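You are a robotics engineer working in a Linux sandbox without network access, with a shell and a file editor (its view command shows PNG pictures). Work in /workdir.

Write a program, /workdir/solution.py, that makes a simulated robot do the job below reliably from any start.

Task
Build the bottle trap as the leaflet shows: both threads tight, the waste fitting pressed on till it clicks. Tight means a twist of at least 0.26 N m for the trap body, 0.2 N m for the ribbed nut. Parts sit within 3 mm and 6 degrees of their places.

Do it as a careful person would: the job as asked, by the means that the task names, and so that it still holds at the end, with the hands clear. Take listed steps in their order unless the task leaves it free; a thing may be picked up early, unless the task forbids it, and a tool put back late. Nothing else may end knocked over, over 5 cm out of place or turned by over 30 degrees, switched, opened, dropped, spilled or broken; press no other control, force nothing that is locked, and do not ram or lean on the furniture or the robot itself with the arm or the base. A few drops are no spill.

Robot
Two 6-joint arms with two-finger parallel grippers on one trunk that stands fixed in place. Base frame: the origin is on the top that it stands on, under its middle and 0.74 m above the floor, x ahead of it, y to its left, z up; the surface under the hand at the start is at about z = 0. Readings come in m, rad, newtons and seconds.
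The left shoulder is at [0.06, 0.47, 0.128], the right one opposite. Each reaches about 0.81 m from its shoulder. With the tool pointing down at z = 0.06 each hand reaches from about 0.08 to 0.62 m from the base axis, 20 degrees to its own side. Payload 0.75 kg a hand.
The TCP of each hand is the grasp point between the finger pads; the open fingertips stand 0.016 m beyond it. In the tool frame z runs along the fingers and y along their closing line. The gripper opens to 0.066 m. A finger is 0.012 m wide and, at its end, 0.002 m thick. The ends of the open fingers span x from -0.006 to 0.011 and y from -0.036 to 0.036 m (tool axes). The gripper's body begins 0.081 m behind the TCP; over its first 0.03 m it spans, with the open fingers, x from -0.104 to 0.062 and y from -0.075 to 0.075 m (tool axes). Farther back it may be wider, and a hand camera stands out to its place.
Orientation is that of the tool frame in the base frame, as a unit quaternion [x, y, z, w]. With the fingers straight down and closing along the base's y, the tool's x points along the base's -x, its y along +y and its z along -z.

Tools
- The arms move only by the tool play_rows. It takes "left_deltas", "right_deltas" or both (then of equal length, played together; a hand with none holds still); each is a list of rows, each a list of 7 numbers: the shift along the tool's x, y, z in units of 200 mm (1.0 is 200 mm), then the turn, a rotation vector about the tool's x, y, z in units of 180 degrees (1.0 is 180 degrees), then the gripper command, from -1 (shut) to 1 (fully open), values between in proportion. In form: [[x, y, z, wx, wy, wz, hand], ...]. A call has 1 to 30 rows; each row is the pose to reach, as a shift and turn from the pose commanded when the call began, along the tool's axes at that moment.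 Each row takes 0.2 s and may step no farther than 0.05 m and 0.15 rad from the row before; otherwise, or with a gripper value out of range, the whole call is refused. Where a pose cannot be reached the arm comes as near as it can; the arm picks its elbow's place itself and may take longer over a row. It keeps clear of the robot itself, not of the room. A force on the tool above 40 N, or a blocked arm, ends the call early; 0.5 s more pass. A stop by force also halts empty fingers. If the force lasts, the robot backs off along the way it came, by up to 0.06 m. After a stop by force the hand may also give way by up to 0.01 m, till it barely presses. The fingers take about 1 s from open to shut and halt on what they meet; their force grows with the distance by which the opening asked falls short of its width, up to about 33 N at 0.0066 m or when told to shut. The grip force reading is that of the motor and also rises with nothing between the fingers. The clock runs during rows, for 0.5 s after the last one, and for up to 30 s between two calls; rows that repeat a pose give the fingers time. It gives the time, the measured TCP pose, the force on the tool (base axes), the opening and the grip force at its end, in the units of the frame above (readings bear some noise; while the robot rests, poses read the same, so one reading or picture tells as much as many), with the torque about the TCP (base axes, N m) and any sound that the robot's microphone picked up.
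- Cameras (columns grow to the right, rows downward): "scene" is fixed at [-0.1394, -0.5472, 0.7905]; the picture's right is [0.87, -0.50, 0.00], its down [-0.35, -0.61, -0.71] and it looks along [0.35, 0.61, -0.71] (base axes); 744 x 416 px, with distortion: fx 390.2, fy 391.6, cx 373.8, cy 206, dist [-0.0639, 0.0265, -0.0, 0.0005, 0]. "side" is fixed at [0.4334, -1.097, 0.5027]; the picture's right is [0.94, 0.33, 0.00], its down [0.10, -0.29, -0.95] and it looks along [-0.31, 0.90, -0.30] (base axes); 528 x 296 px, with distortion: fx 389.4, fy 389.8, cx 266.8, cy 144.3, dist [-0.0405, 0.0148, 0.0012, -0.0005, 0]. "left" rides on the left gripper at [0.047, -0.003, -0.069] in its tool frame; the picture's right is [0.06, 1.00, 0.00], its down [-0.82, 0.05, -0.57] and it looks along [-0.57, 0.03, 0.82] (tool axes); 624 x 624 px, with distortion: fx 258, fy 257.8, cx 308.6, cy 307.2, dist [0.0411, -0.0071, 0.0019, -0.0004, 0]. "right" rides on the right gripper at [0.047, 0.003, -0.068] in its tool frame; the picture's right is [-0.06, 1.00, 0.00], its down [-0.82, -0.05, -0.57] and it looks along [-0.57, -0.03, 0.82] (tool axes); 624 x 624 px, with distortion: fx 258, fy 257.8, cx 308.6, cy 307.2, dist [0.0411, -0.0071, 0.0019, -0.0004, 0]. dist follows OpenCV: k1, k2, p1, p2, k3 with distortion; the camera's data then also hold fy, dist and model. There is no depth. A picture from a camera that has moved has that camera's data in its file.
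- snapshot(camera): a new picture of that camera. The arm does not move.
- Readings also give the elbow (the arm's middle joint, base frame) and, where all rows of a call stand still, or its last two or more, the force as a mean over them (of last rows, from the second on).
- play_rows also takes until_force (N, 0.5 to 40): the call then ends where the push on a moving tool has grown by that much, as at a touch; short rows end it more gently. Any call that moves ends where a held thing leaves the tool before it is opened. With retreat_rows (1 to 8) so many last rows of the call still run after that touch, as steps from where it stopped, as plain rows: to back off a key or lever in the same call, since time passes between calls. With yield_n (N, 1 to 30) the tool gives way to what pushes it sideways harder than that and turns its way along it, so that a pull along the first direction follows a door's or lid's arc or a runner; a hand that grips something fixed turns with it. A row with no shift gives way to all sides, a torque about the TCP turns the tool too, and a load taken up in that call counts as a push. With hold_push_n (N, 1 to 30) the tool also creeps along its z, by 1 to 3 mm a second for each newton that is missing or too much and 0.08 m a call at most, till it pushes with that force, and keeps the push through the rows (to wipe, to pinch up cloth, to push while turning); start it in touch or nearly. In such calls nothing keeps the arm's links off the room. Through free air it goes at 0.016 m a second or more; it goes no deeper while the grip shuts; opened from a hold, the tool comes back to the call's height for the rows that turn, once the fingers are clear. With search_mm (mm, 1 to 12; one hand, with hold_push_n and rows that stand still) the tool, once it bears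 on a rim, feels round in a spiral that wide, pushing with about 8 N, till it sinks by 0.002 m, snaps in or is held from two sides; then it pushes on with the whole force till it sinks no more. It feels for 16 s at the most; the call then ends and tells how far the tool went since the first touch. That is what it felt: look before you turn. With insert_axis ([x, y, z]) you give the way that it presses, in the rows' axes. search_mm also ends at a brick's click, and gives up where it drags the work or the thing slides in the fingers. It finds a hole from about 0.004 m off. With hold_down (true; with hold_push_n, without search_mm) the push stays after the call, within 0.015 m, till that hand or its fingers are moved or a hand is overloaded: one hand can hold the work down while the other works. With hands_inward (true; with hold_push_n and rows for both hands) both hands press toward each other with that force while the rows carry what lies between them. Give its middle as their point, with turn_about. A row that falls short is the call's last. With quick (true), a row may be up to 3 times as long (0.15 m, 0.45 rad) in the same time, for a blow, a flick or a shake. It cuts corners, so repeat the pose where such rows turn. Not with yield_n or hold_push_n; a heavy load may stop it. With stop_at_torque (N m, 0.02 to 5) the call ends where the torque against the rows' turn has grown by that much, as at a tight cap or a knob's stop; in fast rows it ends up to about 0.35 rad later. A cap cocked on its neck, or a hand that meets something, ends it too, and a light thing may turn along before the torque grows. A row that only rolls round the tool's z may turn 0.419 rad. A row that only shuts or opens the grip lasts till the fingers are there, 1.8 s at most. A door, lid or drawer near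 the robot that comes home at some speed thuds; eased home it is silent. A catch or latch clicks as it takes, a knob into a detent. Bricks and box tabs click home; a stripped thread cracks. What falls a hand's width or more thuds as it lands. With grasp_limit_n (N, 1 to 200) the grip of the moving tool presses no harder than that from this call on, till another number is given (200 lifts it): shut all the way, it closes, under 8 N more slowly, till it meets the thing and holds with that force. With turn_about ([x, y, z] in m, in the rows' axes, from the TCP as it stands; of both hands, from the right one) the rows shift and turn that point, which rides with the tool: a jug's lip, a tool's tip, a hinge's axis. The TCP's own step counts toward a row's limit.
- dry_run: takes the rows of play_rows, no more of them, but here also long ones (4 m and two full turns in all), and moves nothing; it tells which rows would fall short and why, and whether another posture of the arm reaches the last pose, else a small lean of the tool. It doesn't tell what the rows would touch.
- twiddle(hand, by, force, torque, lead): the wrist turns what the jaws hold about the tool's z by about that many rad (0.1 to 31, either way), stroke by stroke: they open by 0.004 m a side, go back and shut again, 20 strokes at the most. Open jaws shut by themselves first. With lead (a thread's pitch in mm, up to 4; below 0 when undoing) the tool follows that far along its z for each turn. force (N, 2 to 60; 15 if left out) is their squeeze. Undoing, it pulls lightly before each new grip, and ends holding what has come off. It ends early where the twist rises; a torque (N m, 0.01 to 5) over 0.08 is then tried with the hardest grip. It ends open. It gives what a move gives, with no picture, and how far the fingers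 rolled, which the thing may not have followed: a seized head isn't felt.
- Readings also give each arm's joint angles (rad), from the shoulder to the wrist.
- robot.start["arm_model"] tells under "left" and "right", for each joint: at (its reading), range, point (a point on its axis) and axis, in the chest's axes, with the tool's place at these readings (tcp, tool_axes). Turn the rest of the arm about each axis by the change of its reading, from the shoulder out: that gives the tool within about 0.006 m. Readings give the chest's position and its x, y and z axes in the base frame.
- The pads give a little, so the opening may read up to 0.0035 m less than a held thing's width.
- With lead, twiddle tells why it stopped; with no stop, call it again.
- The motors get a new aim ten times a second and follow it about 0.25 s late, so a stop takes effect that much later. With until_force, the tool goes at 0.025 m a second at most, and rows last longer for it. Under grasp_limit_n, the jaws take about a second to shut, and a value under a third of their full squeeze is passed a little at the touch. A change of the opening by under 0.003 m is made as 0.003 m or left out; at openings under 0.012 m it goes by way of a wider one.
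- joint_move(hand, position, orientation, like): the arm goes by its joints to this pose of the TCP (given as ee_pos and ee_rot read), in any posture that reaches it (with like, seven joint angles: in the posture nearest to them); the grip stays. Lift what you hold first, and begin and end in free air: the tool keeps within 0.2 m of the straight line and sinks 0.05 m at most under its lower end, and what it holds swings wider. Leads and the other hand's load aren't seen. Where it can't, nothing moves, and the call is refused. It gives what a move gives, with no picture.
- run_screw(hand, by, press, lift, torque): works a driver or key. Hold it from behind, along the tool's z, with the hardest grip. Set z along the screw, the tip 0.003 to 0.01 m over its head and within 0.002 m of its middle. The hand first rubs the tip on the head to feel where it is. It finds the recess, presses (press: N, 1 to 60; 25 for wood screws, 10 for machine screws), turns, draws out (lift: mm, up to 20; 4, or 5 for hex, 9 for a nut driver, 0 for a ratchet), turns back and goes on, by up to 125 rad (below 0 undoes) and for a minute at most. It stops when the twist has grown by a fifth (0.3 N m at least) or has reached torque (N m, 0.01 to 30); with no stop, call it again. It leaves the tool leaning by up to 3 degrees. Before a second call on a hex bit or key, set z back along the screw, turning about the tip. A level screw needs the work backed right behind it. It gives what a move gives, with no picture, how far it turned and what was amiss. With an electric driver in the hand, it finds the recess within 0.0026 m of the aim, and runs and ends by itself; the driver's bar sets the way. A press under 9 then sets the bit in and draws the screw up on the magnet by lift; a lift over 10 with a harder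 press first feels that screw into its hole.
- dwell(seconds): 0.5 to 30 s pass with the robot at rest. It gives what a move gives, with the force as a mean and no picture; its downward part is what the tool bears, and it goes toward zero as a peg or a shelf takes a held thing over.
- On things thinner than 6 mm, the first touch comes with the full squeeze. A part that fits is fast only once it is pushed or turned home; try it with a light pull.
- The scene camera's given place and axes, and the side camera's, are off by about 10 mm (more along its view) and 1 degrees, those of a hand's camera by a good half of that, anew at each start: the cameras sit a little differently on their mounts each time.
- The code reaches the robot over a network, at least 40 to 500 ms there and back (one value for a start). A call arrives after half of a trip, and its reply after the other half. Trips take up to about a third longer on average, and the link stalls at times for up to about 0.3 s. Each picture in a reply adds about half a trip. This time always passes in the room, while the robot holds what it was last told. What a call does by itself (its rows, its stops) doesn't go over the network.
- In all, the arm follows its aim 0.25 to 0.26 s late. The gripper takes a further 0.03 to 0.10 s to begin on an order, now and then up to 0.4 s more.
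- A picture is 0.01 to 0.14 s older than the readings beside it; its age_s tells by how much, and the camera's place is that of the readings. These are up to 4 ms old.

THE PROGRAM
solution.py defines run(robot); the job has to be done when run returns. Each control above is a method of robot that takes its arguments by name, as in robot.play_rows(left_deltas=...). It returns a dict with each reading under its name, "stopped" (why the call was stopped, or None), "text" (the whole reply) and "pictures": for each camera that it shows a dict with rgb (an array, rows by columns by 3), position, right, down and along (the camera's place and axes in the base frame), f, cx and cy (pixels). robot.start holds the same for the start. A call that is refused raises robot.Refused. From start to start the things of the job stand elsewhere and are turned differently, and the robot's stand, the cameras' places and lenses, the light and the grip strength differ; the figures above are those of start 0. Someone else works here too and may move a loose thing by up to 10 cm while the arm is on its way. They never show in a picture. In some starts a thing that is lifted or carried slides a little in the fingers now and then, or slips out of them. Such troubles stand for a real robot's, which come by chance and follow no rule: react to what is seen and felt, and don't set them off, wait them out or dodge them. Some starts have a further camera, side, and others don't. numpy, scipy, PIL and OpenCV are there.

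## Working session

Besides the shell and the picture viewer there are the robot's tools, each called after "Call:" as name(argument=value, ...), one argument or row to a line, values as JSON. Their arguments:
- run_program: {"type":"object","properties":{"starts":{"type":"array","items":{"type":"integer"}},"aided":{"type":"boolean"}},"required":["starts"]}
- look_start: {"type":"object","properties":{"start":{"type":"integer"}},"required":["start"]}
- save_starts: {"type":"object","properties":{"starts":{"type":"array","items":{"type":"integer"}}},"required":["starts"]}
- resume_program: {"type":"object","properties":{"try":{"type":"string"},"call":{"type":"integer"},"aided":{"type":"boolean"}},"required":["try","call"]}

Start 0 reads:
clock: 0.0
left_ee_pos: [0.3973, 0.471, 0.2947]
left_ee_rot: [0.0, 1.0, 0.001, -0.005]
left_force: [-0.2, -0.3, -1.1]
left_wrist_torque: [0.02, 0.0, 0.01]
left_grip_width: 0.0659
left_gripper_force: 0.0
left_joint angles: [-0.002, -0.044, 0.0, 1.4, -0.002, 1.798, -0.003]
left_elbow: [0.1059, 0.4699, 0.43]
right_ee_pos: [0.3052, -0.287, 0.2999]
right_ee_rot: [0.0, 1.0, -0.003, -0.004]
right_force: [-0.3, -1.0, -1.1]
right_wrist_torque: [0.01, 0.01, -0.01]
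right_grip_width: 0.0659
right_gripper_force: 0.1
right_joint angles: [0.642, -0.147, 0.0, 1.496, 0.0, 1.803, 0.641]
right_elbow: [0.0721, -0.4609, 0.434]
chest position: [0.0001, -0.0001, 0.1279]
chest axes: [[1.0, 0.0, 0.0], [0.0, 1.0, 0.0], [0.0, 0.0, 1.0]]
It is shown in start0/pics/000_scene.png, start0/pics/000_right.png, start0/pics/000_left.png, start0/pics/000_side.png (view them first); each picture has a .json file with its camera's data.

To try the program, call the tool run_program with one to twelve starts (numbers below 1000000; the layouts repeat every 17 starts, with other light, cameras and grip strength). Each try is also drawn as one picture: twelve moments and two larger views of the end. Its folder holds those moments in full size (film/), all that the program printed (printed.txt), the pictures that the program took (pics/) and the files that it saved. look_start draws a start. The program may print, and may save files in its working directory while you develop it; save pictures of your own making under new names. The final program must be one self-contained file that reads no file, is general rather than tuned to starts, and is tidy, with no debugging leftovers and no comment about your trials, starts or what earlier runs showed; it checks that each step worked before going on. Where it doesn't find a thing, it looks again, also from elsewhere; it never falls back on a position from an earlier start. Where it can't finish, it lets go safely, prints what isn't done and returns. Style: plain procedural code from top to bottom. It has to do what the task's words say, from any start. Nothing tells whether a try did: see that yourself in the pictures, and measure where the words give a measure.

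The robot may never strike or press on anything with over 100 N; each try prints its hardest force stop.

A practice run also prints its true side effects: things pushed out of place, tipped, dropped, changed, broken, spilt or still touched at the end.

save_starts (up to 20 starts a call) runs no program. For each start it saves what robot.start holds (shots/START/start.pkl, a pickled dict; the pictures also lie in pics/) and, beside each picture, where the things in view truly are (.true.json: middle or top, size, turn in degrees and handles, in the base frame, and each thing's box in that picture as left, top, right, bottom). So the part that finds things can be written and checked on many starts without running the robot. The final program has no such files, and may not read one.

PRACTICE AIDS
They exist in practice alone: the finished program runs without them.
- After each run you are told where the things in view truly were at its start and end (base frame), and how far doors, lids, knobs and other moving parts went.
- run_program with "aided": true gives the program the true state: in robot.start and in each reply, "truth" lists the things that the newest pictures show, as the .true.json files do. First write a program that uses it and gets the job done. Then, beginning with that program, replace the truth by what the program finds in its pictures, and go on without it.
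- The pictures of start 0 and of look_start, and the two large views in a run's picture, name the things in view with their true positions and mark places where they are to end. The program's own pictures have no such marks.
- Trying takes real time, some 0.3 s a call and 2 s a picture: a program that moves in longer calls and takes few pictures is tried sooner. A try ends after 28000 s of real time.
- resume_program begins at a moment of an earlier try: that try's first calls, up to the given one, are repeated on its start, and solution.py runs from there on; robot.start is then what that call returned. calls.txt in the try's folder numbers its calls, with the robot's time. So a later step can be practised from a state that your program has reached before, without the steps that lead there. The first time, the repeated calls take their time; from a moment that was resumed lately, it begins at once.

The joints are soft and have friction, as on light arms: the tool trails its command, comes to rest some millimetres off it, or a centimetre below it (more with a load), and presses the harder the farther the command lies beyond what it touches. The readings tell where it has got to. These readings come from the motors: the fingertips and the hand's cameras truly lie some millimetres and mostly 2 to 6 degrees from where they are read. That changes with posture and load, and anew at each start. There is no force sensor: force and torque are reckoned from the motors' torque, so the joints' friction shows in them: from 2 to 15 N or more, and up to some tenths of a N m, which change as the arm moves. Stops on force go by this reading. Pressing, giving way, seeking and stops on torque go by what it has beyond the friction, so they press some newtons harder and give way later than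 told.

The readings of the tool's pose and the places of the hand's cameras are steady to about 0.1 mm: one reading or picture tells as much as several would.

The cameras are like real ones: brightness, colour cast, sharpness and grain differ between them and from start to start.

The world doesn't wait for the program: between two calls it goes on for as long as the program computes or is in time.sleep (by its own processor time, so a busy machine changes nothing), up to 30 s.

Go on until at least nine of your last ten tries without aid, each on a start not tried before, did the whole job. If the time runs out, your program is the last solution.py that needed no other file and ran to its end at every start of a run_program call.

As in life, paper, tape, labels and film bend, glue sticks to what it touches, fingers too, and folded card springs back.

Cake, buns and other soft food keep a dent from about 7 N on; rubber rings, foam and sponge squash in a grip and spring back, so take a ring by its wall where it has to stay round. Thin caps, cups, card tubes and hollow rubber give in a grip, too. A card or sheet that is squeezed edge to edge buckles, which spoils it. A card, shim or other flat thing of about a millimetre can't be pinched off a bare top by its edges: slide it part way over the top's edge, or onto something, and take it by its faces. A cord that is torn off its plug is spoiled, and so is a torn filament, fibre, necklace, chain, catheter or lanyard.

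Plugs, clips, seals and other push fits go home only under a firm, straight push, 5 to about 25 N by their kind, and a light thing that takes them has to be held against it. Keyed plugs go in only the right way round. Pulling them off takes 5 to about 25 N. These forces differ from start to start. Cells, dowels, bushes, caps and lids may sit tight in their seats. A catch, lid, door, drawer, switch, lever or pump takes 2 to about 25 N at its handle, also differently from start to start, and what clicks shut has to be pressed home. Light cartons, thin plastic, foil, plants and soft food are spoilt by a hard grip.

```bash
cd /workdir; ls -laR . | head -50; cat start0/pics/*.json; nproc; free -g; python3 -c "import sys, numpy, scipy, cv2, PIL; print(sys.version, numpy.__version__, scipy.__version__, cv2.__version__, PIL.__version__)"; pip list 2>/dev/null
```

```text
.:
total 16
drwxr-xr-x  4 agent agent 4096 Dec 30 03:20 .
drwxr-xr-x 22 root  root  4096 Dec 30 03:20 ..
drwxr-xr-x  2 agent agent 4096 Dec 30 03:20 pics
drwxr-xr-x  3 agent agent 4096 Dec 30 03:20 start0

./pics:
total 8
drwxr-xr-x 2 agent agent 4096 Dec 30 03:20 .
drwxr-xr-x 4 agent agent 4096 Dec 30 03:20 ..

./start0:
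total 12
drwxr-xr-x 3 agent agent 4096 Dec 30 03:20 .
drwxr-xr-x 4 agent agent 4096 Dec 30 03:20 ..
drwxr-xr-x 2 agent agent 4096 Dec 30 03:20 pics

./start0/pics:
total 1772
drwxr-xr-x 2 agent agent   4096 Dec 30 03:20 .
drwxr-xr-x 3 agent agent   4096 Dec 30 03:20 ..
-rw-r--r-- 1 agent agent    274 Jan  1  1970 000_left.json
-rw-r--r-- 1 agent agent 527857 Jan  1  1970 000_left.png
-rw-r--r-- 1 agent agent    279 Jan  1  1970 000_right.json
-rw-r--r-- 1 agent agent 490905 Jan  1  1970 000_right.png
-rw-r--r-- 1 agent agent    276 Jan  1  1970 000_scene.json
-rw-r--r-- 1 agent agent 500329 Jan  1  1970 000_scene.png
-rw-r--r-- 1 agent agent    274 Jan  1  1970 000_side.json
-rw-r--r-- 1 agent agent 265094 Jan  1  1970 000_side.png
{"position": [0.3502, 0.468, 0.3637], "right": [-0.0604, 0.9981, 0.0033], "down": [0.8226, 0.048, 0.5667], "along": [0.5655, 0.0369, -0.824], "f": 258.0, "cx": 308.6, "cy": 307.2, "fy": 257.8, "dist": [0.0411, -0.0071, 0.0019, -0.0004, 0], "model": "radial", "age_s": 0.033}{"position": [0.2581, -0.2835, 0.3689], "right": [0.0592, 0.9983, -0.0047], "down": [0.8205, -0.046, 0.5698], "along": [0.5685, -0.0376, -0.8218], "f": 258.0, "cx": 308.6, "cy": 307.2, "fy": 257.8, "dist": [0.0411, -0.0071, 0.0019, -0.0004, 0], "model": "radial", "age_s": 0.052}{"position": [-0.1394, -0.5472, 0.7905], "right": [0.8662, -0.4997, 0.0], "down": [-0.3536, -0.6129, -0.7066], "along": [0.3531, 0.6121, -0.7076], "f": 390.2, "cx": 373.8, "cy": 206.0, "fy": 391.6, "dist": [-0.0639, 0.0265, -0.0, 0.0005, 0], "model": "radial", "age_s": 0.066}{"position": [0.4334, -1.097, 0.5027], "right": [0.9445, 0.3286, 0.0], "down": [0.1002, -0.288, -0.9524], "along": [-0.313, 0.8995, -0.3049], "f": 389.4, "cx": 266.8, "cy": 144.3, "fy": 389.8, "dist": [-0.0405, 0.0148, 0.0012, -0.0005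, 0], "model": "radial", "age_s": 0.088}2
               total        used        free      shared  buff/cache   available
Mem:               3           0           3           0           0           3
Swap:              0           0           0
3.13.15 (main, Aug  5 2026, 12:25:43) [GCC 15.3.0] 2.3.5 1.16.1 4.12.0 12.3.0
```

View /workdir/start0/pics/000_scene.png

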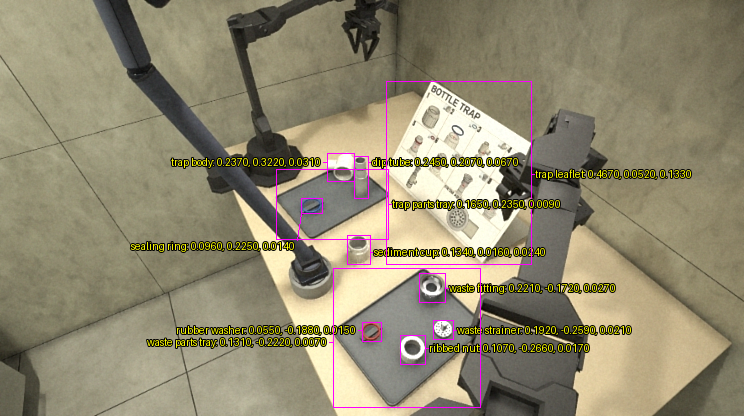

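View /workdir/start0/pics/000_right.png

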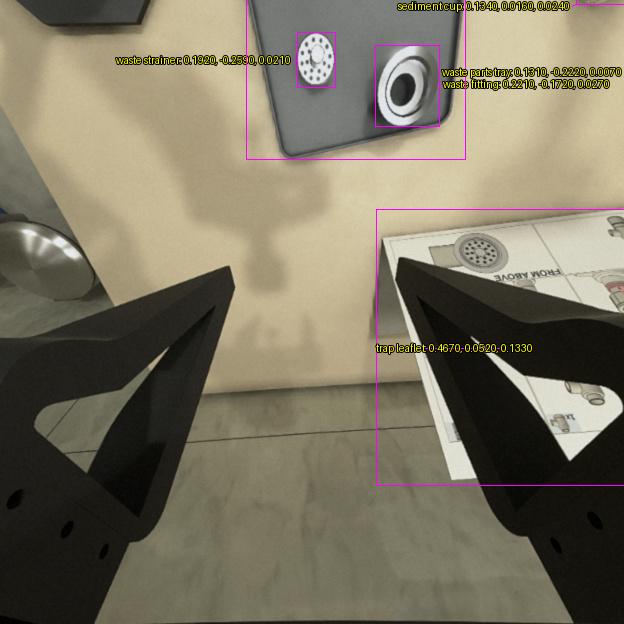

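View /workdir/start0/pics/000_left.png

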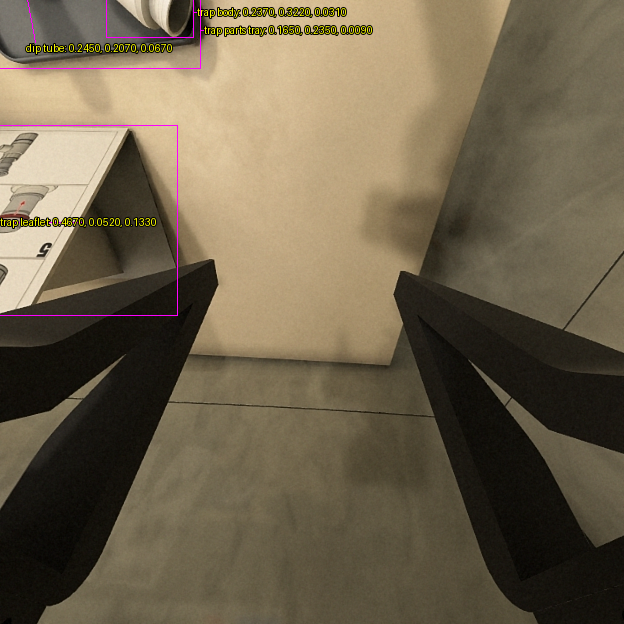

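View /workdir/start0/pics/000_side.png

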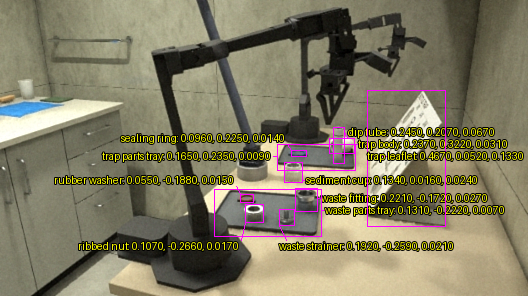

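Call:
save_starts(
  starts=[0,1,2,3,4,5,6,7,8,9,10,11,12,13,14,15,16],
)

```text
shots/0: start.pkl, pics/000_scene.true.json, pics/000_right.true.json, pics/000_left.true.json, pics/000_side.true.json
shots/1: start.pkl, pics/000_scene.true.json, pics/000_right.true.json, pics/000_left.true.json, pics/000_side.true.json
shots/2: start.pkl, pics/000_scene.true.json, pics/000_right.true.json, pics/000_left.true.json, pics/000_side.true.json
shots/3: start.pkl, pics/000_scene.true.json, pics/000_right.true.json, pics/000_left.true.json, pics/000_side.true.json
shots/4: start.pkl, pics/000_scene.true.json, pics/000_right.true.json, pics/000_left.true.json, pics/000_side.true.json
shots/5: start.pkl, pics/000_scene.true.json, pics/000_right.true.json, pics/000_left.true.json, pics/000_side.true.json
shots/6: start.pkl, pics/000_scene.true.json, pics/000_right.true.json, pics/000_left.true.json, pics/000_side.true.json
shots/7: start.pkl, pics/000_scene.true.json, pics/000_right.true.json, pics/000_left.true.json, pics/000_side.true.json
shots/8: start.pkl, pics/000_scene.true.json, pics/000_right.true.json, pics/000_left.true.json, pics/000_side.true.json
shots/9: start.pkl, pics/000_scene.true.json, pics/000_right.true.json, pics/000_left.true.json, pics/000_side.true.json
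shots/10: start.pkl, pics/000_scene.true.json, pics/000_right.true.json, pics/000_left.true.json, pics/000_side.true.json
shots/11: start.pkl, pics/000_scene.true.json, pics/000_right.true.json, pics/000_left.true.json, pics/000_side.true.json
shots/12: start.pkl, pics/000_scene.true.json, pics/000_right.true.json, pics/000_left.true.json, pics/000_side.true.json
shots/13: start.pkl, pics/000_scene.true.json, pics/000_right.true.json, pics/000_left.true.json, pics/000_side.true.json
shots/14: start.pkl, pics/000_scene.true.json, pics/000_right.true.json, pics/000_left.true.json, pics/000_side.true.json
shots/15: start.pkl, pics/000_scene.true.json, pics/000_right.true.json, pics/000_left.true.json, pics/000_side.true.json
shots/16: start.pkl, pics/000_scene.true.json, pics/000_right.true.json, pics/000_left.true.json, pics/000_side.true.json
```

```bash
cd /workdir; ls -R shots/0; cat shots/0/pics/000_scene.true.json; python3 -c "
import pickle
s=pickle.load(open('shots/0/start.pkl','rb'))
for k,v in s.items():
    if k=='pictures':
        for c,p in v.items(): print(c,{a:(b if a!='rgb' else b.shape) for a,b in p.items()})
    else: print(k,':',v)
"
```

```text
shots/0:
pics
start.pkl

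shots/0/pics:
000_left.json
000_left.png
000_left.true.json
000_right.json
000_right.png
000_right.true.json
000_scene.json
000_scene.png
000_scene.true.json
000_side.json
000_side.png
000_side.true.json
{"time_s": 0.0, "things": [{"name": "sediment cup", "centre": [0.134, 0.016, 0.024], "size": [0.056, 0.056, 0.048], "yaw": -98.0, "tilt": 0, "foot_top_z": [0.0, 0.048], "box": [347, 235, 370, 264]}, {"name": "sealing ring", "centre": [0.096, 0.225, 0.014], "size": [0.057, 0.057, 0.004], "yaw": -82.0, "tilt": 0, "foot_top_z": [0.012, 0.016], "box": [301, 198, 322, 213]}, {"name": "dip tube", "centre": [0.245, 0.207, 0.067], "size": [0.038, 0.038, 0.125], "yaw": -82.0, "tilt": 0, "foot_top_z": [0.004, 0.129], "box": [354, 156, 368, 198]}, {"name": "rubber washer", "centre": [0.055, -0.188, 0.015], "size": [0.039, 0.039, 0.006], "yaw": -82.0, "tilt": 0, "foot_top_z": [0.012, 0.018], "box": [362, 322, 381, 341]}, {"name": "waste strainer", "centre": [0.192, -0.259, 0.021], "size": [0.039, 0.039, 0.034], "yaw": -82.0, "tilt": 0, "foot_top_z": [0.004, 0.038], "box": [433, 320, 453, 339]}, {"name": "trap body", "centre": [0.237, 0.322, 0.031], "size": [0.084, 0.057, 0.078], "yaw": 144.0, "tilt": 91, "foot_top_z": [0.0, 0.063], "box": [327, 153, 354, 181]}, {"name": "ribbed nut", "centre": [0.107, -0.266, 0.017], "size": [0.049, 0.049, 0.026], "yaw": -85.0, "tilt": 0, "foot_top_z": [0.004, 0.03], "box": [400, 335, 425, 364]}, {"name": "waste fitting", "centre": [0.221, -0.172, 0.027], "size": [0.058, 0.058, 0.046], "yaw": 136.0, "tilt": 0, "foot_top_z": [0.004, 0.05], "box": [419, 273, 445, 302]}, {"name": "waste parts tray", "centre": [0.131, -0.222, 0.007], "size": [0.2, 0.27, 0.013], "yaw": -82.0, "tilt": 0, "foot_top_z": [0.0, 0.013], "box": [333, 268, 480, 407]}, {"name": "trap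 leaflet", "centre": [0.467, 0.052, 0.133], "size": [0.42, 0.193, 0.265], "yaw": -86.0, "tilt": 0, "foot_top_z": [0.0, 0.265], "box": [386, 81, 531, 264]}, {"name": "trap parts tray", "centre": [0.165, 0.235, 0.009], "size": [0.2, 0.27, 0.018], "yaw": -82.0, "tilt": 0, "foot_top_z": [0.0, 0.018], "box": [276, 169, 388, 239]}]}stopped : None
text : clock: 0.0
left_ee_pos: [0.3973, 0.471, 0.2947]
left_ee_rot: [0.0, 1.0, 0.001, -0.005]
left_force: [-0.2, -0.3, -1.1]
left_wrist_torque: [0.02, 0.0, 0.01]
left_grip_width: 0.0659
left_gripper_force: 0.0
left_joint angles: [-0.002, -0.044, 0.0, 1.4, -0.002, 1.798, -0.003]
left_elbow: [0.1059, 0.4699, 0.43]
right_ee_pos: [0.3052, -0.287, 0.2999]
right_ee_rot: [0.0, 1.0, -0.003, -0.004]
right_force: [-0.3, -1.0, -1.1]
right_wrist_torque: [0.01, 0.01, -0.01]
right_grip_width: 0.0659
right_gripper_force: 0.1
right_joint angles: [0.642, -0.147, 0.0, 1.496, 0.0, 1.803, 0.641]
right_elbow: [0.0721, -0.4609, 0.434]
chest position: [0.0001, -0.0001, 0.1279]
chest axes: [[1.0, 0.0, 0.0], [0.0, 1.0, 0.0], [0.0, 0.0, 1.0]]
clock : 0.0
left_ee_pos : [0.3973, 0.471, 0.2947]
left_ee_rot : [0.0, 1.0, 0.001, -0.005]
left_force : [-0.2, -0.3, -1.1]
left_wrist_torque : [0.02, 0.0, 0.01]
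left_grip_width : 0.0659
left_gripper_force : 0.0
left_joint angles : [-0.002, -0.044, 0.0, 1.4, -0.002, 1.798, -0.003]
left_elbow : [0.1059, 0.4699, 0.43]
right_ee_pos : [0.3052, -0.287, 0.2999]
right_ee_rot : [0.0, 1.0, -0.003, -0.004]
right_force : [-0.3, -1.0, -1.1]
right_wrist_torque : [0.01, 0.01, -0.01]
right_grip_width : 0.0659
right_gripper_force : 0.1
right_joint angles : [0.642, -0.147, 0.0, 1.496, 0.0, 1.803, 0.641]
right_elbow : [0.0721, -0.4609, 0.434]
chest position : [0.0001, -0.0001, 0.1279]
chest axes : [[1.0, 0.0, 0.0], [0.0, 1.0, 0.0], [0.0, 0.0, 1.0]]
scene {'position': array([-0.1394, -0.5472,  0.7905]), 'right': array([ 0.8662, -0.4997,  0.    ]), 'down': array([-0.3536, -0.6129, -0.7066]), 'along': array([ 0.3531,  0.6121, -0.7076]), 'f': 390.2, 'cx': 373.8, 'cy': 206.0, 'fy': 391.6, 'dist': array([-0.0639,  0.0265, -0.    ,  0.0005,  0.    ]), 'model': 'radial', 'age_s': 0.066, 'rgb': (416, 744, 3)}
right {'position': array([ 0.2581, -0.2835,  0.3689]), 'right': array([ 0.0592,  0.9983, -0.0047]), 'down': array([ 0.8205, -0.046 ,  0.5698]), 'along': array([ 0.5685, -0.0376, -0.8218]), 'f': 258.0, 'cx': 308.6, 'cy': 307.2, 'fy': 257.8, 'dist': array([ 0.0411, -0.0071,  0.0019, -0.0004,  0.    ]), 'model': 'radial', 'age_s': 0.052, 'rgb': (624, 624, 3)}
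left {'position': array([0.3502, 0.468 , 0.3637]), 'right': array([-0.0604,  0.9981,  0.0033]), 'down': array([0.8226, 0.048 , 0.5667]), 'along': array([ 0.5655,  0.0369, -0.824 ]), 'f': 258.0, 'cx': 308.6, 'cy': 307.2, 'fy': 257.8, 'dist': array([ 0.0411, -0.0071,  0.0019, -0.0004,  0.    ]), 'model': 'radial', 'age_s': 0.033, 'rgb': (624, 624, 3)}
side {'position': array([ 0.4334, -1.097 ,  0.5027]), 'right': array([0.9445, 0.3286, 0.    ]), 'down': array([ 0.1002, -0.288 , -0.9524]), 'along': array([-0.313 ,  0.8995, -0.3049]), 'f': 389.4, 'cx': 266.8, 'cy': 144.3, 'fy': 389.8, 'dist': array([-0.0405,  0.0148,  0.0012, -0.0005,  0.    ]), 'model': 'radial', 'age_s': 0.088, 'rgb': (296, 528, 3)}
arm_model : {'left': {'at': [-0.00227, -0.04416, 0.00017, 1.39923, -0.00105, 1.79769, -0.00367], 'range': [[-3.05433, 3.05433], [-1.81514, 1.22173], [0.0, 0.0], [0.03491, 3.10669], [-3.05433, 3.05433], [-1.8326, 2.19911], [-3.05433, 3.05433]], 'point': [[0.06, 0.47, -0.048], [0.06, 0.47, 0.0], [0.06, 0.47, 0.0], [0.1063, 0.4701, 0.3024], [0.3016, 0.4705, 0.3452], [0.3993, 0.4708, 0.3666], [0.3981, 0.4709, 0.2618]], 'axis': [[0.0, 0.0, -1.0], [-0.0022, 1.0, 0.0], [0.0, 0.0, 0.0], [-0.0022, 1.0, 0.0], [-0.9768, -0.0022, -0.214], [-0.0024, 1.0, 0.0009], [0.0113, -0.0009, 0.9999]], 'slides': [False, False, False, False, False, False, False], 'tcp': [0.3972, 0.4709, 0.1668], 'tool_axes': [[-0.9999, 0.0004, 0.0105], [0.0004, 1.0, 0.0009], [-0.0105, 0.0009, -0.9999]]}, 'right': {'at': [0.64193, -0.14608, 0.0, 1.49505, -0.00017, 1.80258, 0.64141], 'range': [[-3.05433, 3.05433], [-1.81514, 1.22173], [0.0, 0.0], [0.03491, 3.10669], [-3.05433, 3.05433], [-1.8326, 2.19911], [-3.05433, 3.05433]], 'point': [[0.06, -0.47, -0.048], [0.06, -0.47, 0.0], [0.06, -0.47, 0.0], [0.0722, -0.4609, 0.3055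], [0.2285, -0.3441, 0.3495], [0.3066, -0.2857, 0.3715], [0.3058, -0.2863, 0.2668]], 'axis': [[0.0, 0.0, 1.0], [-0.5987, 0.801, 0.0], [0.0, 0.0, 0.0], [-0.5987, 0.801, 0.0], [0.7814, 0.584, 0.22], [-0.5987, 0.801, -0.0002], [-0.0079, -0.0061, -1.0]], 'slides': [False, False, False, False, False, False, False], 'tcp': [0.3051, -0.2869, 0.1718], 'tool_axes': [[-1.0, 0.0003, 0.0071], [0.0003, 1.0, -0.0061], [-0.0071, -0.0061, -1.0]]}}
```

```bash
cd /workdir; python3 -c "
import json,pickle,glob
for s in range(17):
    d=pickle.load(open(f'shots/{s}/start.pkl','rb'))
    print('START',s,list(d['pictures']),d['left_ee_pos'],d['right_ee_pos'],d['chest position'], d['pictures']['scene']['position'], d['pictures']['scene']['rgb'].shape, d['pictures']['scene']['f'],d['pictures']['left']['rgb'].shape,d['pictures']['left']['f'], d['arm_model']['left']['point'][1], d['arm_model']['right']['point'][1])
    th={}
    for f in glob.glob(f'shots/{s}/pics/*.true.json'):
        for t in json.load(open(f))['things']: th[t['name']]=t
    for n in sorted(th):
        t=th[n]; print('   ',n.ljust(18),t['centre'],t['size'],t['yaw'],t['tilt'],t['foot_top_z'], {k:v for k,v in t.items() if k not in ('name','centre','size','yaw','tilt','foot_top_z','box')})
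"
```

```text
START 0 ['scene', 'right', 'left', 'side'] [0.3973, 0.471, 0.2947] [0.3052, -0.287, 0.2999] [0.0001, -0.0001, 0.1279] [-0.1394 -0.5472  0.7905] (416, 744, 3) 390.2 (624, 624, 3) 258.0 [0.06, 0.47, 0.0] [0.06, -0.47, 0.0]
    dip tube           [0.245, 0.207, 0.067] [0.038, 0.038, 0.125] -82.0 0 [0.004, 0.129] {}
    ribbed nut         [0.107, -0.266, 0.017] [0.049, 0.049, 0.026] -85.0 0 [0.004, 0.03] {}
    rubber washer      [0.055, -0.188, 0.015] [0.039, 0.039, 0.006] -82.0 0 [0.012, 0.018] {}
    sealing ring       [0.096, 0.225, 0.014] [0.057, 0.057, 0.004] -82.0 0 [0.012, 0.016] {}
    sediment cup       [0.134, 0.016, 0.024] [0.056, 0.056, 0.048] -98.0 0 [0.0, 0.048] {}
    trap body          [0.237, 0.322, 0.031] [0.084, 0.057, 0.078] 144.0 91 [0.0, 0.063] {}
    trap leaflet       [0.467, 0.052, 0.133] [0.42, 0.193, 0.265] -86.0 0 [0.0, 0.265] {}
    trap parts tray    [0.165, 0.235, 0.009] [0.2, 0.27, 0.018] -82.0 0 [0.0, 0.018] {}
    waste fitting      [0.221, -0.172, 0.027] [0.058, 0.058, 0.046] 136.0 0 [0.004, 0.05] {}
    waste parts tray   [0.131, -0.222, 0.007] [0.2, 0.27, 0.013] -82.0 0 [0.0, 0.013] {}
    waste strainer     [0.192, -0.259, 0.021] [0.039, 0.039, 0.034] -82.0 0 [0.004, 0.038] {}
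START 1 ['scene', 'right', 'left', 'side'] [0.3969, 0.4699, 0.2984] [0.2934, -0.2979, 0.3034] [-0.0002, 0.0, 0.1281] [-0.1924 -0.6383  0.691 ] (416, 744, 3) 427.9 (624, 624, 3) 258.0 [0.06, 0.47, 0.0] [0.06, -0.47, 0.0]
    dip tube           [0.266, 0.191, 0.067] [0.038, 0.038, 0.125] 166.0 0 [0.004, 0.129] {}
    ribbed nut         [0.103, -0.291, 0.017] [0.049, 0.049, 0.026] -75.0 0 [0.004, 0.03] {}
    rubber washer      [0.072, -0.211, 0.015] [0.039, 0.039, 0.006] -75.0 0 [0.012, 0.018] {}
    sealing ring       [0.088, 0.196, 0.014] [0.057, 0.057, 0.004] -75.0 0 [0.012, 0.016] {}
    sediment cup       [0.13, 0.022, 0.024] [0.056, 0.056, 0.048] -118.0 0 [0.0, 0.048] {}
    trap body          [0.173, 0.246, 0.043] [0.084, 0.057, 0.078] -75.0 0 [0.004, 0.082] {}
    trap leaflet       [0.481, -0.027, 0.133] [0.42, 0.193, 0.265] -92.0 0 [0.0, 0.265] {}
    waste fitting      [0.199, -0.183, 0.027] [0.058, 0.058, 0.046] -75.0 0 [0.004, 0.05] {}
    waste parts tray   [0.151, -0.237, 0.007] [0.2, 0.27, 0.013] -75.0 0 [0.0, 0.013] {}
    waste strainer     [0.185, -0.273, 0.021] [0.039, 0.039, 0.034] -108.0 0 [0.004, 0.038] {}
START 2 ['scene', 'right', 'left', 'side'] [0.3957, 0.47, 0.2047] [0.2808, -0.348, 0.3354] [0.0002, 0.0002, 0.1279] [-0.4275 -0.5542  0.7052] (416, 744, 3) 502.2 (624, 624, 3) 258.0 [0.06, 0.47, 0.0] [0.06, -0.47, 0.0]
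    dip tube           [0.011, 0.236, 0.067] [0.038, 0.038, 0.125] -120.0 0 [0.004, 0.129] {}
    ribbed nut         [0.044, -0.303, 0.017] [0.049, 0.049, 0.026] 54.0 0 [0.004, 0.03] {}
    rubber washer      [0.053, -0.191, 0.015] [0.039, 0.039, 0.006] -81.0 0 [0.012, 0.018] {}
    sealing ring       [0.088, 0.186, 0.014] [0.057, 0.057, 0.004] -62.0 0 [0.012, 0.016] {}
    sediment cup       [0.132, 0.015, 0.024] [0.056, 0.056, 0.048] -74.0 0 [0.0, 0.048] {}
    trap body          [0.16, 0.254, 0.043] [0.084, 0.057, 0.078] -62.0 0 [0.004, 0.082] {}
    trap parts tray    [0.15, 0.219, 0.009] [0.2, 0.27, 0.018] -62.0 0 [0.0, 0.018] {}
    waste fitting      [0.152, -0.178, 0.027] [0.058, 0.058, 0.046] -46.0 0 [0.004, 0.05] {}
    waste parts tray   [0.13, -0.224, 0.007] [0.2, 0.27, 0.013] -81.0 0 [0.0, 0.013] {}
    waste strainer     [0.191, -0.26, 0.021] [0.039, 0.039, 0.034] -81.0 0 [0.004, 0.038] {}
START 3 ['scene', 'right', 'left', 'side'] [0.3953, 0.4695, 0.2042] [0.2744, -0.3165, 0.3496] [0.0, 0.0001, 0.1279] [-0.59    0.5939  1.0871] (416, 744, 3) 523.6 (624, 624, 3) 258.0 [0.06, 0.47, 0.0] [0.06, -0.47, 0.0]
    dip tube           [0.171, 0.171, 0.067] [0.038, 0.038, 0.125] -161.0 0 [0.004, 0.129] {}
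    ribbed nut         [0.153, -0.24, 0.017] [0.049, 0.049, 0.026] 167.0 0 [0.004, 0.03] {}
    rubber washer      [0.066, -0.211, 0.015] [0.039, 0.039, 0.006] -92.0 0 [0.012, 0.018] {}
    sealing ring       [0.061, 0.189, 0.014] [0.057, 0.057, 0.004] -80.0 0 [0.012, 0.016] {}
    sediment cup       [0.106, -0.006, 0.024] [0.056, 0.056, 0.048] -86.0 0 [0.0, 0.048] {}
    trap body          [0.223, 0.265, 0.029] [0.084, 0.057, 0.078] 82.0 90 [-0.008, 0.066] {}
    trap leaflet       [0.478, -0.049, 0.133] [0.42, 0.193, 0.265] -77.0 0 [0.0, 0.265] {}
    trap parts tray    [0.13, 0.201, 0.009] [0.2, 0.27, 0.018] -80.0 0 [0.0, 0.018] {}
    waste fitting      [0.244, -0.23, 0.027] [0.058, 0.058, 0.046] -68.0 0 [0.004, 0.05] {}
    waste parts tray   [0.134, -0.258, 0.007] [0.2, 0.27, 0.013] -92.0 0 [0.0, 0.013] {}
    waste strainer     [0.188, -0.305, 0.021] [0.039, 0.039, 0.034] -92.0 0 [0.004, 0.038] {}
START 4 ['scene', 'right', 'left', 'side'] [0.2897, 0.0161, 0.222] [0.3425, -0.2957, 0.2661] [-0.0001, 0.0001, 0.128] [-0.5236 -0.6609  0.9124] (416, 744, 3) 523.6 (624, 624, 3) 258.0 [0.06, 0.47, 0.0] [0.06, -0.47, 0.0]
    dip tube           [0.249, 0.251, 0.067] [0.038, 0.038, 0.125] 18.0 0 [0.004, 0.129] {}
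    ribbed nut         [0.237, -0.196, 0.017] [0.049, 0.049, 0.026] 81.0 0 [0.004, 0.03] {}
    rubber washer      [0.084, -0.189, 0.015] [0.039, 0.039, 0.006] -98.0 0 [0.012, 0.018] {}
    sealing ring       [0.082, 0.202, 0.014] [0.057, 0.057, 0.004] -81.0 0 [0.012, 0.016] {}
    sediment cup       [0.113, -0.007, 0.024] [0.056, 0.056, 0.048] -108.0 0 [0.0, 0.048] {}
    trap body          [0.172, 0.242, 0.043] [0.084, 0.057, 0.078] -81.0 0 [0.004, 0.082] {}
    trap leaflet       [0.462, 0.017, 0.133] [0.42, 0.193, 0.265] -98.0 0 [0.0, 0.265] {}
    trap parts tray    [0.152, 0.212, 0.009] [0.2, 0.27, 0.018] -81.0 0 [0.0, 0.018] {}
    waste fitting      [0.159, -0.194, 0.027] [0.058, 0.058, 0.046] -29.0 0 [0.004, 0.05] {}
    waste parts tray   [0.147, -0.243, 0.007] [0.2, 0.27, 0.013] -98.0 0 [0.0, 0.013] {}
    waste strainer     [0.235, -0.31, 0.021] [0.039, 0.039, 0.034] -53.0 0 [0.004, 0.038] {}
START 5 ['scene', 'right', 'left', 'side'] [0.3511, 0.0495, 0.2222] [0.4089, -0.3779, 0.2615] [0.0, -0.0001, 0.128] [-0.0595 -0.5512  0.8749] (416, 744, 3) 399.3 (624, 624, 3) 258.0 [0.06, 0.47, 0.0] [0.06, -0.47, 0.0]
    dip tube           [0.213, 0.241, 0.067] [0.038, 0.038, 0.125] -133.0 0 [0.004, 0.129] {}
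    ribbed nut         [0.123, -0.297, 0.017] [0.049, 0.049, 0.026] -86.0 0 [0.004, 0.03] {}
    rubber washer      [0.084, -0.204, 0.015] [0.039, 0.039, 0.006] -75.0 0 [0.012, 0.018] {}
    sealing ring       [0.04, 0.226, 0.014] [0.057, 0.057, 0.004] -84.0 0 [0.012, 0.016] {}
    sediment cup       [0.101, 0.011, 0.024] [0.056, 0.056, 0.048] -77.0 0 [0.0, 0.048] {}
    trap body          [0.132, 0.262, 0.043] [0.084, 0.057, 0.078] -84.0 0 [0.004, 0.082] {}
    trap leaflet       [0.482, 0.052, 0.133] [0.42, 0.193, 0.265] -77.0 0 [0.0, 0.265] {}
    trap parts tray    [0.11, 0.233, 0.009] [0.2, 0.27, 0.018] -84.0 0 [0.0, 0.018] {}
    waste fitting      [0.158, -0.183, 0.027] [0.058, 0.058, 0.046] 138.0 0 [0.004, 0.05] {}
    waste parts tray   [0.163, -0.229, 0.007] [0.2, 0.27, 0.013] -75.0 0 [0.0, 0.013] {}
    waste strainer     [0.248, -0.213, 0.021] [0.039, 0.039, 0.034] -100.0 0 [0.004, 0.038] {}
START 6 ['scene', 'right', 'left', 'side'] [0.2507, 0.3701, 0.3318] [0.3954, -0.4694, 0.2046] [0.0, 0.0, 0.128] [1.0632 0.4851 0.8982] (416, 744, 3) 523.6 (624, 624, 3) 258.0 [0.06, 0.47, 0.0] [0.06, -0.47, 0.0]
    dip tube           [0.098, -0.276, 0.067] [0.038, 0.038, 0.125] 26.0 0 [0.004, 0.129] {}
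    ribbed nut         [0.188, 0.304, 0.017] [0.049, 0.049, 0.026] -167.0 0 [0.004, 0.03] {}
    rubber washer      [0.201, 0.234, 0.015] [0.039, 0.039, 0.006] 100.0 0 [0.012, 0.018] {}
    sealing ring       [0.173, -0.212, 0.014] [0.057, 0.057, 0.004] 98.0 0 [0.012, 0.016] {}
    sediment cup       [0.152, 0.042, 0.024] [0.056, 0.056, 0.048] 77.0 0 [0.0, 0.048] {}
    trap body          [-0.004, -0.268, 0.031] [0.084, 0.057, 0.078] -160.0 91 [-0.001, 0.063] {}
    trap parts tray    [0.104, -0.222, 0.009] [0.2, 0.27, 0.018] 98.0 0 [0.0, 0.018] {}
    waste fitting      [0.129, 0.218, 0.027] [0.058, 0.058, 0.046] 1.0 0 [0.004, 0.05] {}
    waste parts tray   [0.125, 0.267, 0.007] [0.2, 0.27, 0.013] 100.0 0 [0.0, 0.013] {}
    waste strainer     [0.039, 0.291, 0.021] [0.039, 0.039, 0.034] -111.0 0 [0.004, 0.038] {}
START 7 ['scene', 'right', 'left', 'side'] [0.3966, 0.4704, 0.2775] [0.3275, -0.3711, 0.2823] [-0.0002, 0.0001, 0.1281] [-0.0201 -0.5522  0.9067] (416, 744, 3) 380.8 (624, 624, 3) 258.0 [0.06, 0.47, 0.0] [0.06, -0.47, 0.0]
    dip tube           [0.138, 0.171, 0.067] [0.038, 0.038, 0.125] 39.0 0 [0.004, 0.129] {}
    ribbed nut         [0.077, -0.276, 0.017] [0.049, 0.049, 0.026] 3.0 0 [0.004, 0.03] {}
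    rubber washer      [0.099, -0.167, 0.015] [0.039, 0.039, 0.006] -102.0 0 [0.012, 0.018] {}
    sealing ring       [0.053, 0.228, 0.014] [0.057, 0.057, 0.004] -77.0 0 [0.012, 0.016] {}
    sediment cup       [0.102, 0.025, 0.024] [0.056, 0.056, 0.048] -92.0 0 [0.0, 0.048] {}
    trap body          [0.148, 0.317, 0.031] [0.084, 0.057, 0.078] 66.0 91 [0.0, 0.063] {}
    waste fitting      [0.195, -0.185, 0.027] [0.058, 0.058, 0.046] -169.0 0 [0.004, 0.05] {}
    waste parts tray   [0.158, -0.225, 0.007] [0.2, 0.27, 0.013] -102.0 0 [0.0, 0.013] {}
    waste strainer     [0.227, -0.29, 0.021] [0.039, 0.039, 0.034] 17.0 0 [0.004, 0.038] {}
START 8 ['scene', 'right', 'left', 'side'] [0.3535, 0.3878, 0.2514] [0.396, -0.4699, 0.2048] [-0.0001, 0.0002, 0.128] [ 0.632  -0.5093  0.8356] (416, 744, 3) 483.9 (624, 624, 3) 258.0 [0.06, 0.47, 0.0] [0.06, -0.47, 0.0]
    dip tube           [0.125, -0.174, 0.067] [0.038, 0.038, 0.125] -27.0 0 [0.004, 0.129] {}
    ribbed nut         [0.222, 0.326, 0.017] [0.049, 0.049, 0.026] 103.0 0 [0.004, 0.03] {}
    rubber washer      [0.251, 0.246, 0.015] [0.039, 0.039, 0.006] 103.0 0 [0.012, 0.018] {}
    sealing ring       [0.21, -0.285, 0.014] [0.057, 0.057, 0.004] 64.0 0 [0.012, 0.016] {}
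    sediment cup       [0.183, -0.007, 0.024] [0.056, 0.056, 0.048] 97.0 0 [0.0, 0.048] {}
    trap body          [0.054, -0.246, 0.029] [0.084, 0.057, 0.078] 133.0 91 [-0.009, 0.066] {}
    trap parts tray    [0.147, -0.254, 0.009] [0.2, 0.27, 0.018] 64.0 0 [0.0, 0.018] {}
    waste fitting      [0.077, 0.202, 0.027] [0.058, 0.058, 0.046] -129.0 0 [0.004, 0.05] {}
    waste parts tray   [0.172, 0.274, 0.007] [0.2, 0.27, 0.013] 103.0 0 [0.0, 0.013] {}
    waste strainer     [0.126, 0.32, 0.021] [0.039, 0.039, 0.034] 168.0 0 [0.004, 0.038] {}
START 9 ['scene', 'right', 'left', 'side'] [0.2893, 0.0243, 0.2213] [0.3019, -0.2903, 0.3179] [-0.0001, -0.0001, 0.1279] [-0.2429 -0.4582  0.7674] (416, 744, 3) 429.3 (624, 624, 3) 258.0 [0.06, 0.47, 0.0] [0.06, -0.47, 0.0]
    dip tube           [0.194, 0.188, 0.067] [0.038, 0.038, 0.125] 114.0 0 [0.004, 0.129] {}
    ribbed nut         [0.108, -0.291, 0.017] [0.049, 0.049, 0.026] 112.0 0 [0.004, 0.03] {}
    rubber washer      [0.058, -0.183, 0.015] [0.039, 0.039, 0.006] -84.0 0 [0.012, 0.018] {}
    sealing ring       [0.083, 0.255, 0.014] [0.057, 0.057, 0.004] -83.0 0 [0.012, 0.016] {}
    sediment cup       [0.109, 0.034, 0.024] [0.056, 0.056, 0.048] -104.0 0 [0.0, 0.048] {}
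    trap body          [0.24, 0.295, 0.029] [0.084, 0.057, 0.078] 66.0 91 [-0.009, 0.066] {}
    trap leaflet       [0.452, 0.113, 0.133] [0.42, 0.193, 0.265] -93.0 0 [0.0, 0.265] {}
    trap parts tray    [0.152, 0.263, 0.009] [0.2, 0.27, 0.018] -83.0 0 [0.0, 0.018] {}
    waste fitting      [0.13, -0.15, 0.027] [0.058, 0.058, 0.046] 163.0 0 [0.004, 0.05] {}
    waste parts tray   [0.132, -0.22, 0.007] [0.2, 0.27, 0.013] -84.0 0 [0.0, 0.013] {}
    waste strainer     [0.218, -0.205, 0.021] [0.039, 0.039, 0.034] 175.0 0 [0.004, 0.038] {}
START 10 ['scene', 'right', 'left', 'side'] [0.3967, 0.47, 0.2769] [0.3638, -0.3561, 0.282] [-0.0, -0.0001, 0.1279] [-0.5235 -0.6731  1.0705] (416, 744, 3) 523.6 (624, 624, 3) 258.0 [0.06, 0.47, 0.0] [0.06, -0.47, 0.0]
    dip tube           [0.046, 0.304, 0.067] [0.038, 0.038, 0.125] -55.0 0 [0.004, 0.129] {}
    ribbed nut         [0.242, -0.311, 0.017] [0.049, 0.049, 0.026] 23.0 0 [0.004, 0.03] {}
    rubber washer      [0.066, -0.201, 0.015] [0.039, 0.039, 0.006] -91.0 0 [0.012, 0.018] {}
    sealing ring       [0.036, 0.223, 0.014] [0.057, 0.057, 0.004] -105.0 0 [0.012, 0.016] {}
    sediment cup       [0.1, 0.007, 0.024] [0.056, 0.056, 0.048] -85.0 0 [0.0, 0.048] {}
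    trap body          [0.147, 0.274, 0.031] [0.084, 0.057, 0.078] 91.0 91 [-0.001, 0.063] {}
    trap leaflet       [0.425, 0.081, 0.133] [0.42, 0.193, 0.265] -84.0 0 [0.0, 0.265] {}
    waste fitting      [0.239, -0.19, 0.027] [0.058, 0.058, 0.046] -32.0 0 [0.004, 0.05] {}
    waste parts tray   [0.135, -0.247, 0.007] [0.2, 0.27, 0.013] -91.0 0 [0.0, 0.013] {}
    waste strainer     [0.152, -0.294, 0.021] [0.039, 0.039, 0.034] 180.0 0 [0.004, 0.038] {}
START 11 ['scene', 'right', 'left', 'side'] [0.3969, 0.4703, 0.2879] [0.3532, -0.3878, 0.2925] [-0.0001, -0.0, 0.128] [-0.427   0.5531  0.8058] (416, 744, 3) 497.1 (624, 624, 3) 258.0 [0.06, 0.47, 0.0] [0.06, -0.47, 0.0]
    dip tube           [0.169, 0.199, 0.067] [0.038, 0.038, 0.125] -171.0 0 [0.004, 0.129] {}
    ribbed nut         [0.066, -0.299, 0.017] [0.049, 0.049, 0.026] -62.0 0 [0.004, 0.03] {}
    rubber washer      [0.075, -0.192, 0.015] [0.039, 0.039, 0.006] -95.0 0 [0.012, 0.018] {}
    sealing ring       [0.057, 0.231, 0.014] [0.057, 0.057, 0.004] -77.0 0 [0.012, 0.016] {}
    sediment cup       [0.129, 0.036, 0.024] [0.056, 0.056, 0.048] -97.0 0 [0.0, 0.048] {}
    trap body          [0.175, 0.311, 0.029] [0.084, 0.057, 0.078] 40.0 91 [-0.009, 0.066] {}
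    trap leaflet       [0.411, -0.08, 0.133] [0.42, 0.193, 0.265] -86.0 0 [0.0, 0.265] {}
    waste fitting      [0.217, -0.213, 0.027] [0.058, 0.058, 0.046] -79.0 0 [0.004, 0.05] {}
    waste parts tray   [0.141, -0.243, 0.007] [0.2, 0.27, 0.013] -95.0 0 [0.0, 0.013] {}
    waste strainer     [0.19, -0.308, 0.021] [0.039, 0.039, 0.034] -57.0 0 [0.004, 0.038] {}
START 12 ['scene', 'right', 'left', 'side'] [0.3969, 0.4703, 0.2833] [0.336, -0.3681, 0.2877] [0.0001, -0.0, 0.1281] [-0.409  -0.6029  0.6934] (416, 744, 3) 495.2 (624, 624, 3) 258.0 [0.06, 0.47, 0.0] [0.06, -0.47, 0.0]
    dip tube           [0.175, 0.189, 0.067] [0.038, 0.038, 0.125] -5.0 0 [0.004, 0.129] {}
    ribbed nut         [0.035, -0.26, 0.017] [0.049, 0.049, 0.026] -97.0 0 [0.004, 0.03] {}
    rubber washer      [0.035, -0.174, 0.015] [0.039, 0.039, 0.006] -97.0 0 [0.012, 0.018] {}
    sealing ring       [0.093, 0.255, 0.014] [0.057, 0.057, 0.004] -84.0 0 [0.012, 0.016] {}
    sediment cup       [0.13, 0.019, 0.024] [0.056, 0.056, 0.048] -114.0 0 [0.0, 0.048] {}
    trap body          [0.175, 0.336, 0.031] [0.084, 0.057, 0.078] 114.0 91 [-0.001, 0.063] {}
    trap leaflet       [0.449, 0.012, 0.133] [0.42, 0.193, 0.265] -89.0 0 [0.0, 0.265] {}
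    trap parts tray    [0.163, 0.262, 0.009] [0.2, 0.27, 0.018] -84.0 0 [0.0, 0.018] {}
    waste fitting      [0.119, -0.158, 0.027] [0.058, 0.058, 0.046] 124.0 0 [0.004, 0.05] {}
    waste parts tray   [0.099, -0.227, 0.007] [0.2, 0.27, 0.013] -97.0 0 [0.0, 0.013] {}
    waste strainer     [0.156, -0.267, 0.021] [0.039, 0.039, 0.034] 39.0 0 [0.004, 0.038] {}
START 13 ['scene', 'right', 'left', 'side'] [0.2996, 0.3493, 0.292] [0.289, -0.0173, 0.2214] [0.0001, 0.0001, 0.1281] [0.7681 0.8291 0.8522] (416, 744, 3) 523.6 (624, 624, 3) 258.0 [0.06, 0.47, 0.0] [0.06, -0.47, 0.0]
    dip tube           [0.258, -0.195, 0.067] [0.038, 0.038, 0.125] 89.0 0 [0.004, 0.129] {}
    ribbed nut         [0.198, 0.308, 0.017] [0.049, 0.049, 0.026] 90.0 0 [0.004, 0.03] {}
    rubber washer      [0.218, 0.205, 0.015] [0.039, 0.039, 0.006] 87.0 0 [0.012, 0.018] {}
    sealing ring       [0.28, -0.26, 0.014] [0.057, 0.057, 0.004] 85.0 0 [0.012, 0.016] {}
    sediment cup       [0.191, 0.017, 0.024] [0.056, 0.056, 0.048] 108.0 0 [0.0, 0.048] {}
    trap body          [0.16, -0.277, 0.029] [0.084, 0.057, 0.078] -43.0 91 [-0.009, 0.066] {}
    trap parts tray    [0.21, -0.255, 0.009] [0.2, 0.27, 0.018] 85.0 0 [0.0, 0.018] {}
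    waste fitting      [0.136, 0.221, 0.027] [0.058, 0.058, 0.046] 179.0 0 [0.004, 0.05] {}
    waste parts tray   [0.15, 0.253, 0.007] [0.2, 0.27, 0.013] 87.0 0 [0.0, 0.013] {}
    waste strainer     [0.106, 0.296, 0.021] [0.039, 0.039, 0.034] 60.0 0 [0.004, 0.038] {}
START 14 ['scene', 'right', 'left', 'side'] [0.353, 0.0321, 0.2206] [0.3032, -0.2881, 0.3188] [0.0001, -0.0001, 0.1279] [-0.4597 -0.8111  1.4398] (416, 744, 3) 523.6 (624, 624, 3) 258.0 [0.06, 0.47, 0.0] [0.06, -0.47, 0.0]
    dip tube           [0.201, 0.276, 0.067] [0.038, 0.038, 0.125] 33.0 0 [0.004, 0.129] {}
    ribbed nut         [0.054, -0.268, 0.017] [0.049, 0.049, 0.026] -80.0 0 [0.004, 0.03] {}
    rubber washer      [0.03, -0.186, 0.015] [0.039, 0.039, 0.006] -80.0 0 [0.012, 0.018] {}
    sealing ring       [0.049, 0.209, 0.014] [0.057, 0.057, 0.004] -65.0 0 [0.012, 0.016] {}
    sediment cup       [0.108, 0.023, 0.024] [0.056, 0.056, 0.048] -95.0 0 [0.0, 0.048] {}
    trap body          [0.124, 0.274, 0.043] [0.084, 0.057, 0.078] -65.0 0 [0.004, 0.082] {}
    trap leaflet       [0.46, 0.03, 0.133] [0.42, 0.193, 0.265] -88.0 0 [0.0, 0.265] {}
    trap parts tray    [0.113, 0.239, 0.009] [0.2, 0.27, 0.018] -65.0 0 [0.0, 0.018] {}
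    waste fitting      [0.221, -0.231, 0.027] [0.058, 0.058, 0.046] 15.0 0 [0.004, 0.05] {}
    waste parts tray   [0.106, -0.218, 0.007] [0.2, 0.27, 0.013] -80.0 0 [0.0, 0.013] {}
    waste strainer     [0.12, -0.273, 0.021] [0.039, 0.039, 0.034] 14.0 0 [0.004, 0.038] {}
START 15 ['scene', 'right', 'left', 'side'] [0.3518, 0.0462, 0.2216] [0.3285, -0.359, 0.2506] [-0.0, -0.0001, 0.128] [-0.1176 -0.473   0.875 ] (416, 744, 3) 462.8 (624, 624, 3) 258.0 [0.06, 0.47, 0.0] [0.06, -0.47, 0.0]
    dip tube           [0.212, 0.321, 0.067] [0.038, 0.038, 0.125] -62.0 0 [0.004, 0.129] {}
    ribbed nut         [0.106, -0.269, 0.017] [0.049, 0.049, 0.026] 163.0 0 [0.004, 0.03] {}
    rubber washer      [0.066, -0.195, 0.015] [0.039, 0.039, 0.006] -102.0 0 [0.012, 0.018] {}
    sealing ring       [0.055, 0.229, 0.014] [0.057, 0.057, 0.004] -73.0 0 [0.012, 0.016] {}
    sediment cup       [0.12, 0.002, 0.024] [0.056, 0.056, 0.048] -109.0 0 [0.0, 0.048] {}
    trap body          [0.139, 0.282, 0.043] [0.084, 0.057, 0.078] -73.0 0 [0.004, 0.082] {}
    trap leaflet       [0.412, 0.055, 0.133] [0.42, 0.193, 0.265] -88.0 0 [0.0, 0.265] {}
    trap parts tray    [0.123, 0.249, 0.009] [0.2, 0.27, 0.018] -73.0 0 [0.0, 0.018] {}
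    waste fitting      [0.219, -0.231, 0.027] [0.058, 0.058, 0.046] -15.0 0 [0.004, 0.05] {}
    waste parts tray   [0.125, -0.254, 0.007] [0.2, 0.27, 0.013] -102.0 0 [0.0, 0.013] {}
    waste strainer     [0.205, -0.323, 0.021] [0.039, 0.039, 0.034] -146.0 0 [0.004, 0.038] {}
START 16 ['scene', 'right', 'left', 'side'] [0.2899, 0.0114, 0.2222] [0.3418, -0.4392, 0.2959] [0.0001, -0.0002, 0.1278] [-0.3968  0.3709  0.845 ] (416, 744, 3) 416.7 (624, 624, 3) 258.0 [0.06, 0.47, 0.0] [0.06, -0.47, 0.0]
    dip tube           [0.211, 0.203, 0.067] [0.038, 0.038, 0.125] -21.0 0 [0.004, 0.129] {}
    ribbed nut         [0.018, -0.296, 0.017] [0.049, 0.049, 0.026] -131.0 0 [0.004, 0.03] {}
    rubber washer      [0.04, -0.177, 0.015] [0.039, 0.039, 0.006] -88.0 0 [0.012, 0.018] {}
    sealing ring       [0.034, 0.25, 0.014] [0.057, 0.057, 0.004] -96.0 0 [0.012, 0.016] {}
    sediment cup       [0.128, 0.032, 0.024] [0.056, 0.056, 0.048] -86.0 0 [0.0, 0.048] {}
    trap body          [0.131, 0.267, 0.043] [0.084, 0.057, 0.078] -96.0 0 [0.004, 0.082] {}
    trap leaflet       [0.441, 0.082, 0.133] [0.42, 0.193, 0.265] -81.0 0 [0.0, 0.265] {}
    trap parts tray    [0.103, 0.243, 0.009] [0.2, 0.27, 0.018] -96.0 0 [0.0, 0.018] {}
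    waste fitting      [0.22, -0.148, 0.027] [0.058, 0.058, 0.046] 151.0 0 [0.004, 0.05] {}
    waste parts tray   [0.111, -0.22, 0.007] [0.2, 0.27, 0.013] -88.0 0 [0.0, 0.013] {}
    waste strainer     [0.167, -0.263, 0.021] [0.039, 0.039, 0.034] -88.0 0 [0.004, 0.038] {}
```

```bash
cd /workdir; python3 -c "
from PIL import Image
ims=[Image.open(f'shots/{s}/pics/000_scene.png') for s in range(17)]
print([i.size for i in ims])
for k in range(3):
    W=Image.new('RGB',(744*2,416*3))
    for j,i in enumerate(ims[k*6:k*6+6]): W.paste(i,((j%2)*744,(j//2)*416))
    W.save(f'pics/m{k}.png')
"
```

```text
[(744, 416), (744, 416), (744, 416), (744, 416), (744, 416), (744, 416), (744, 416), (744, 416), (744, 416), (744, 416), (744, 416), (744, 416), (744, 416), (744, 416), (744, 416), (744, 416), (744, 416)]
```

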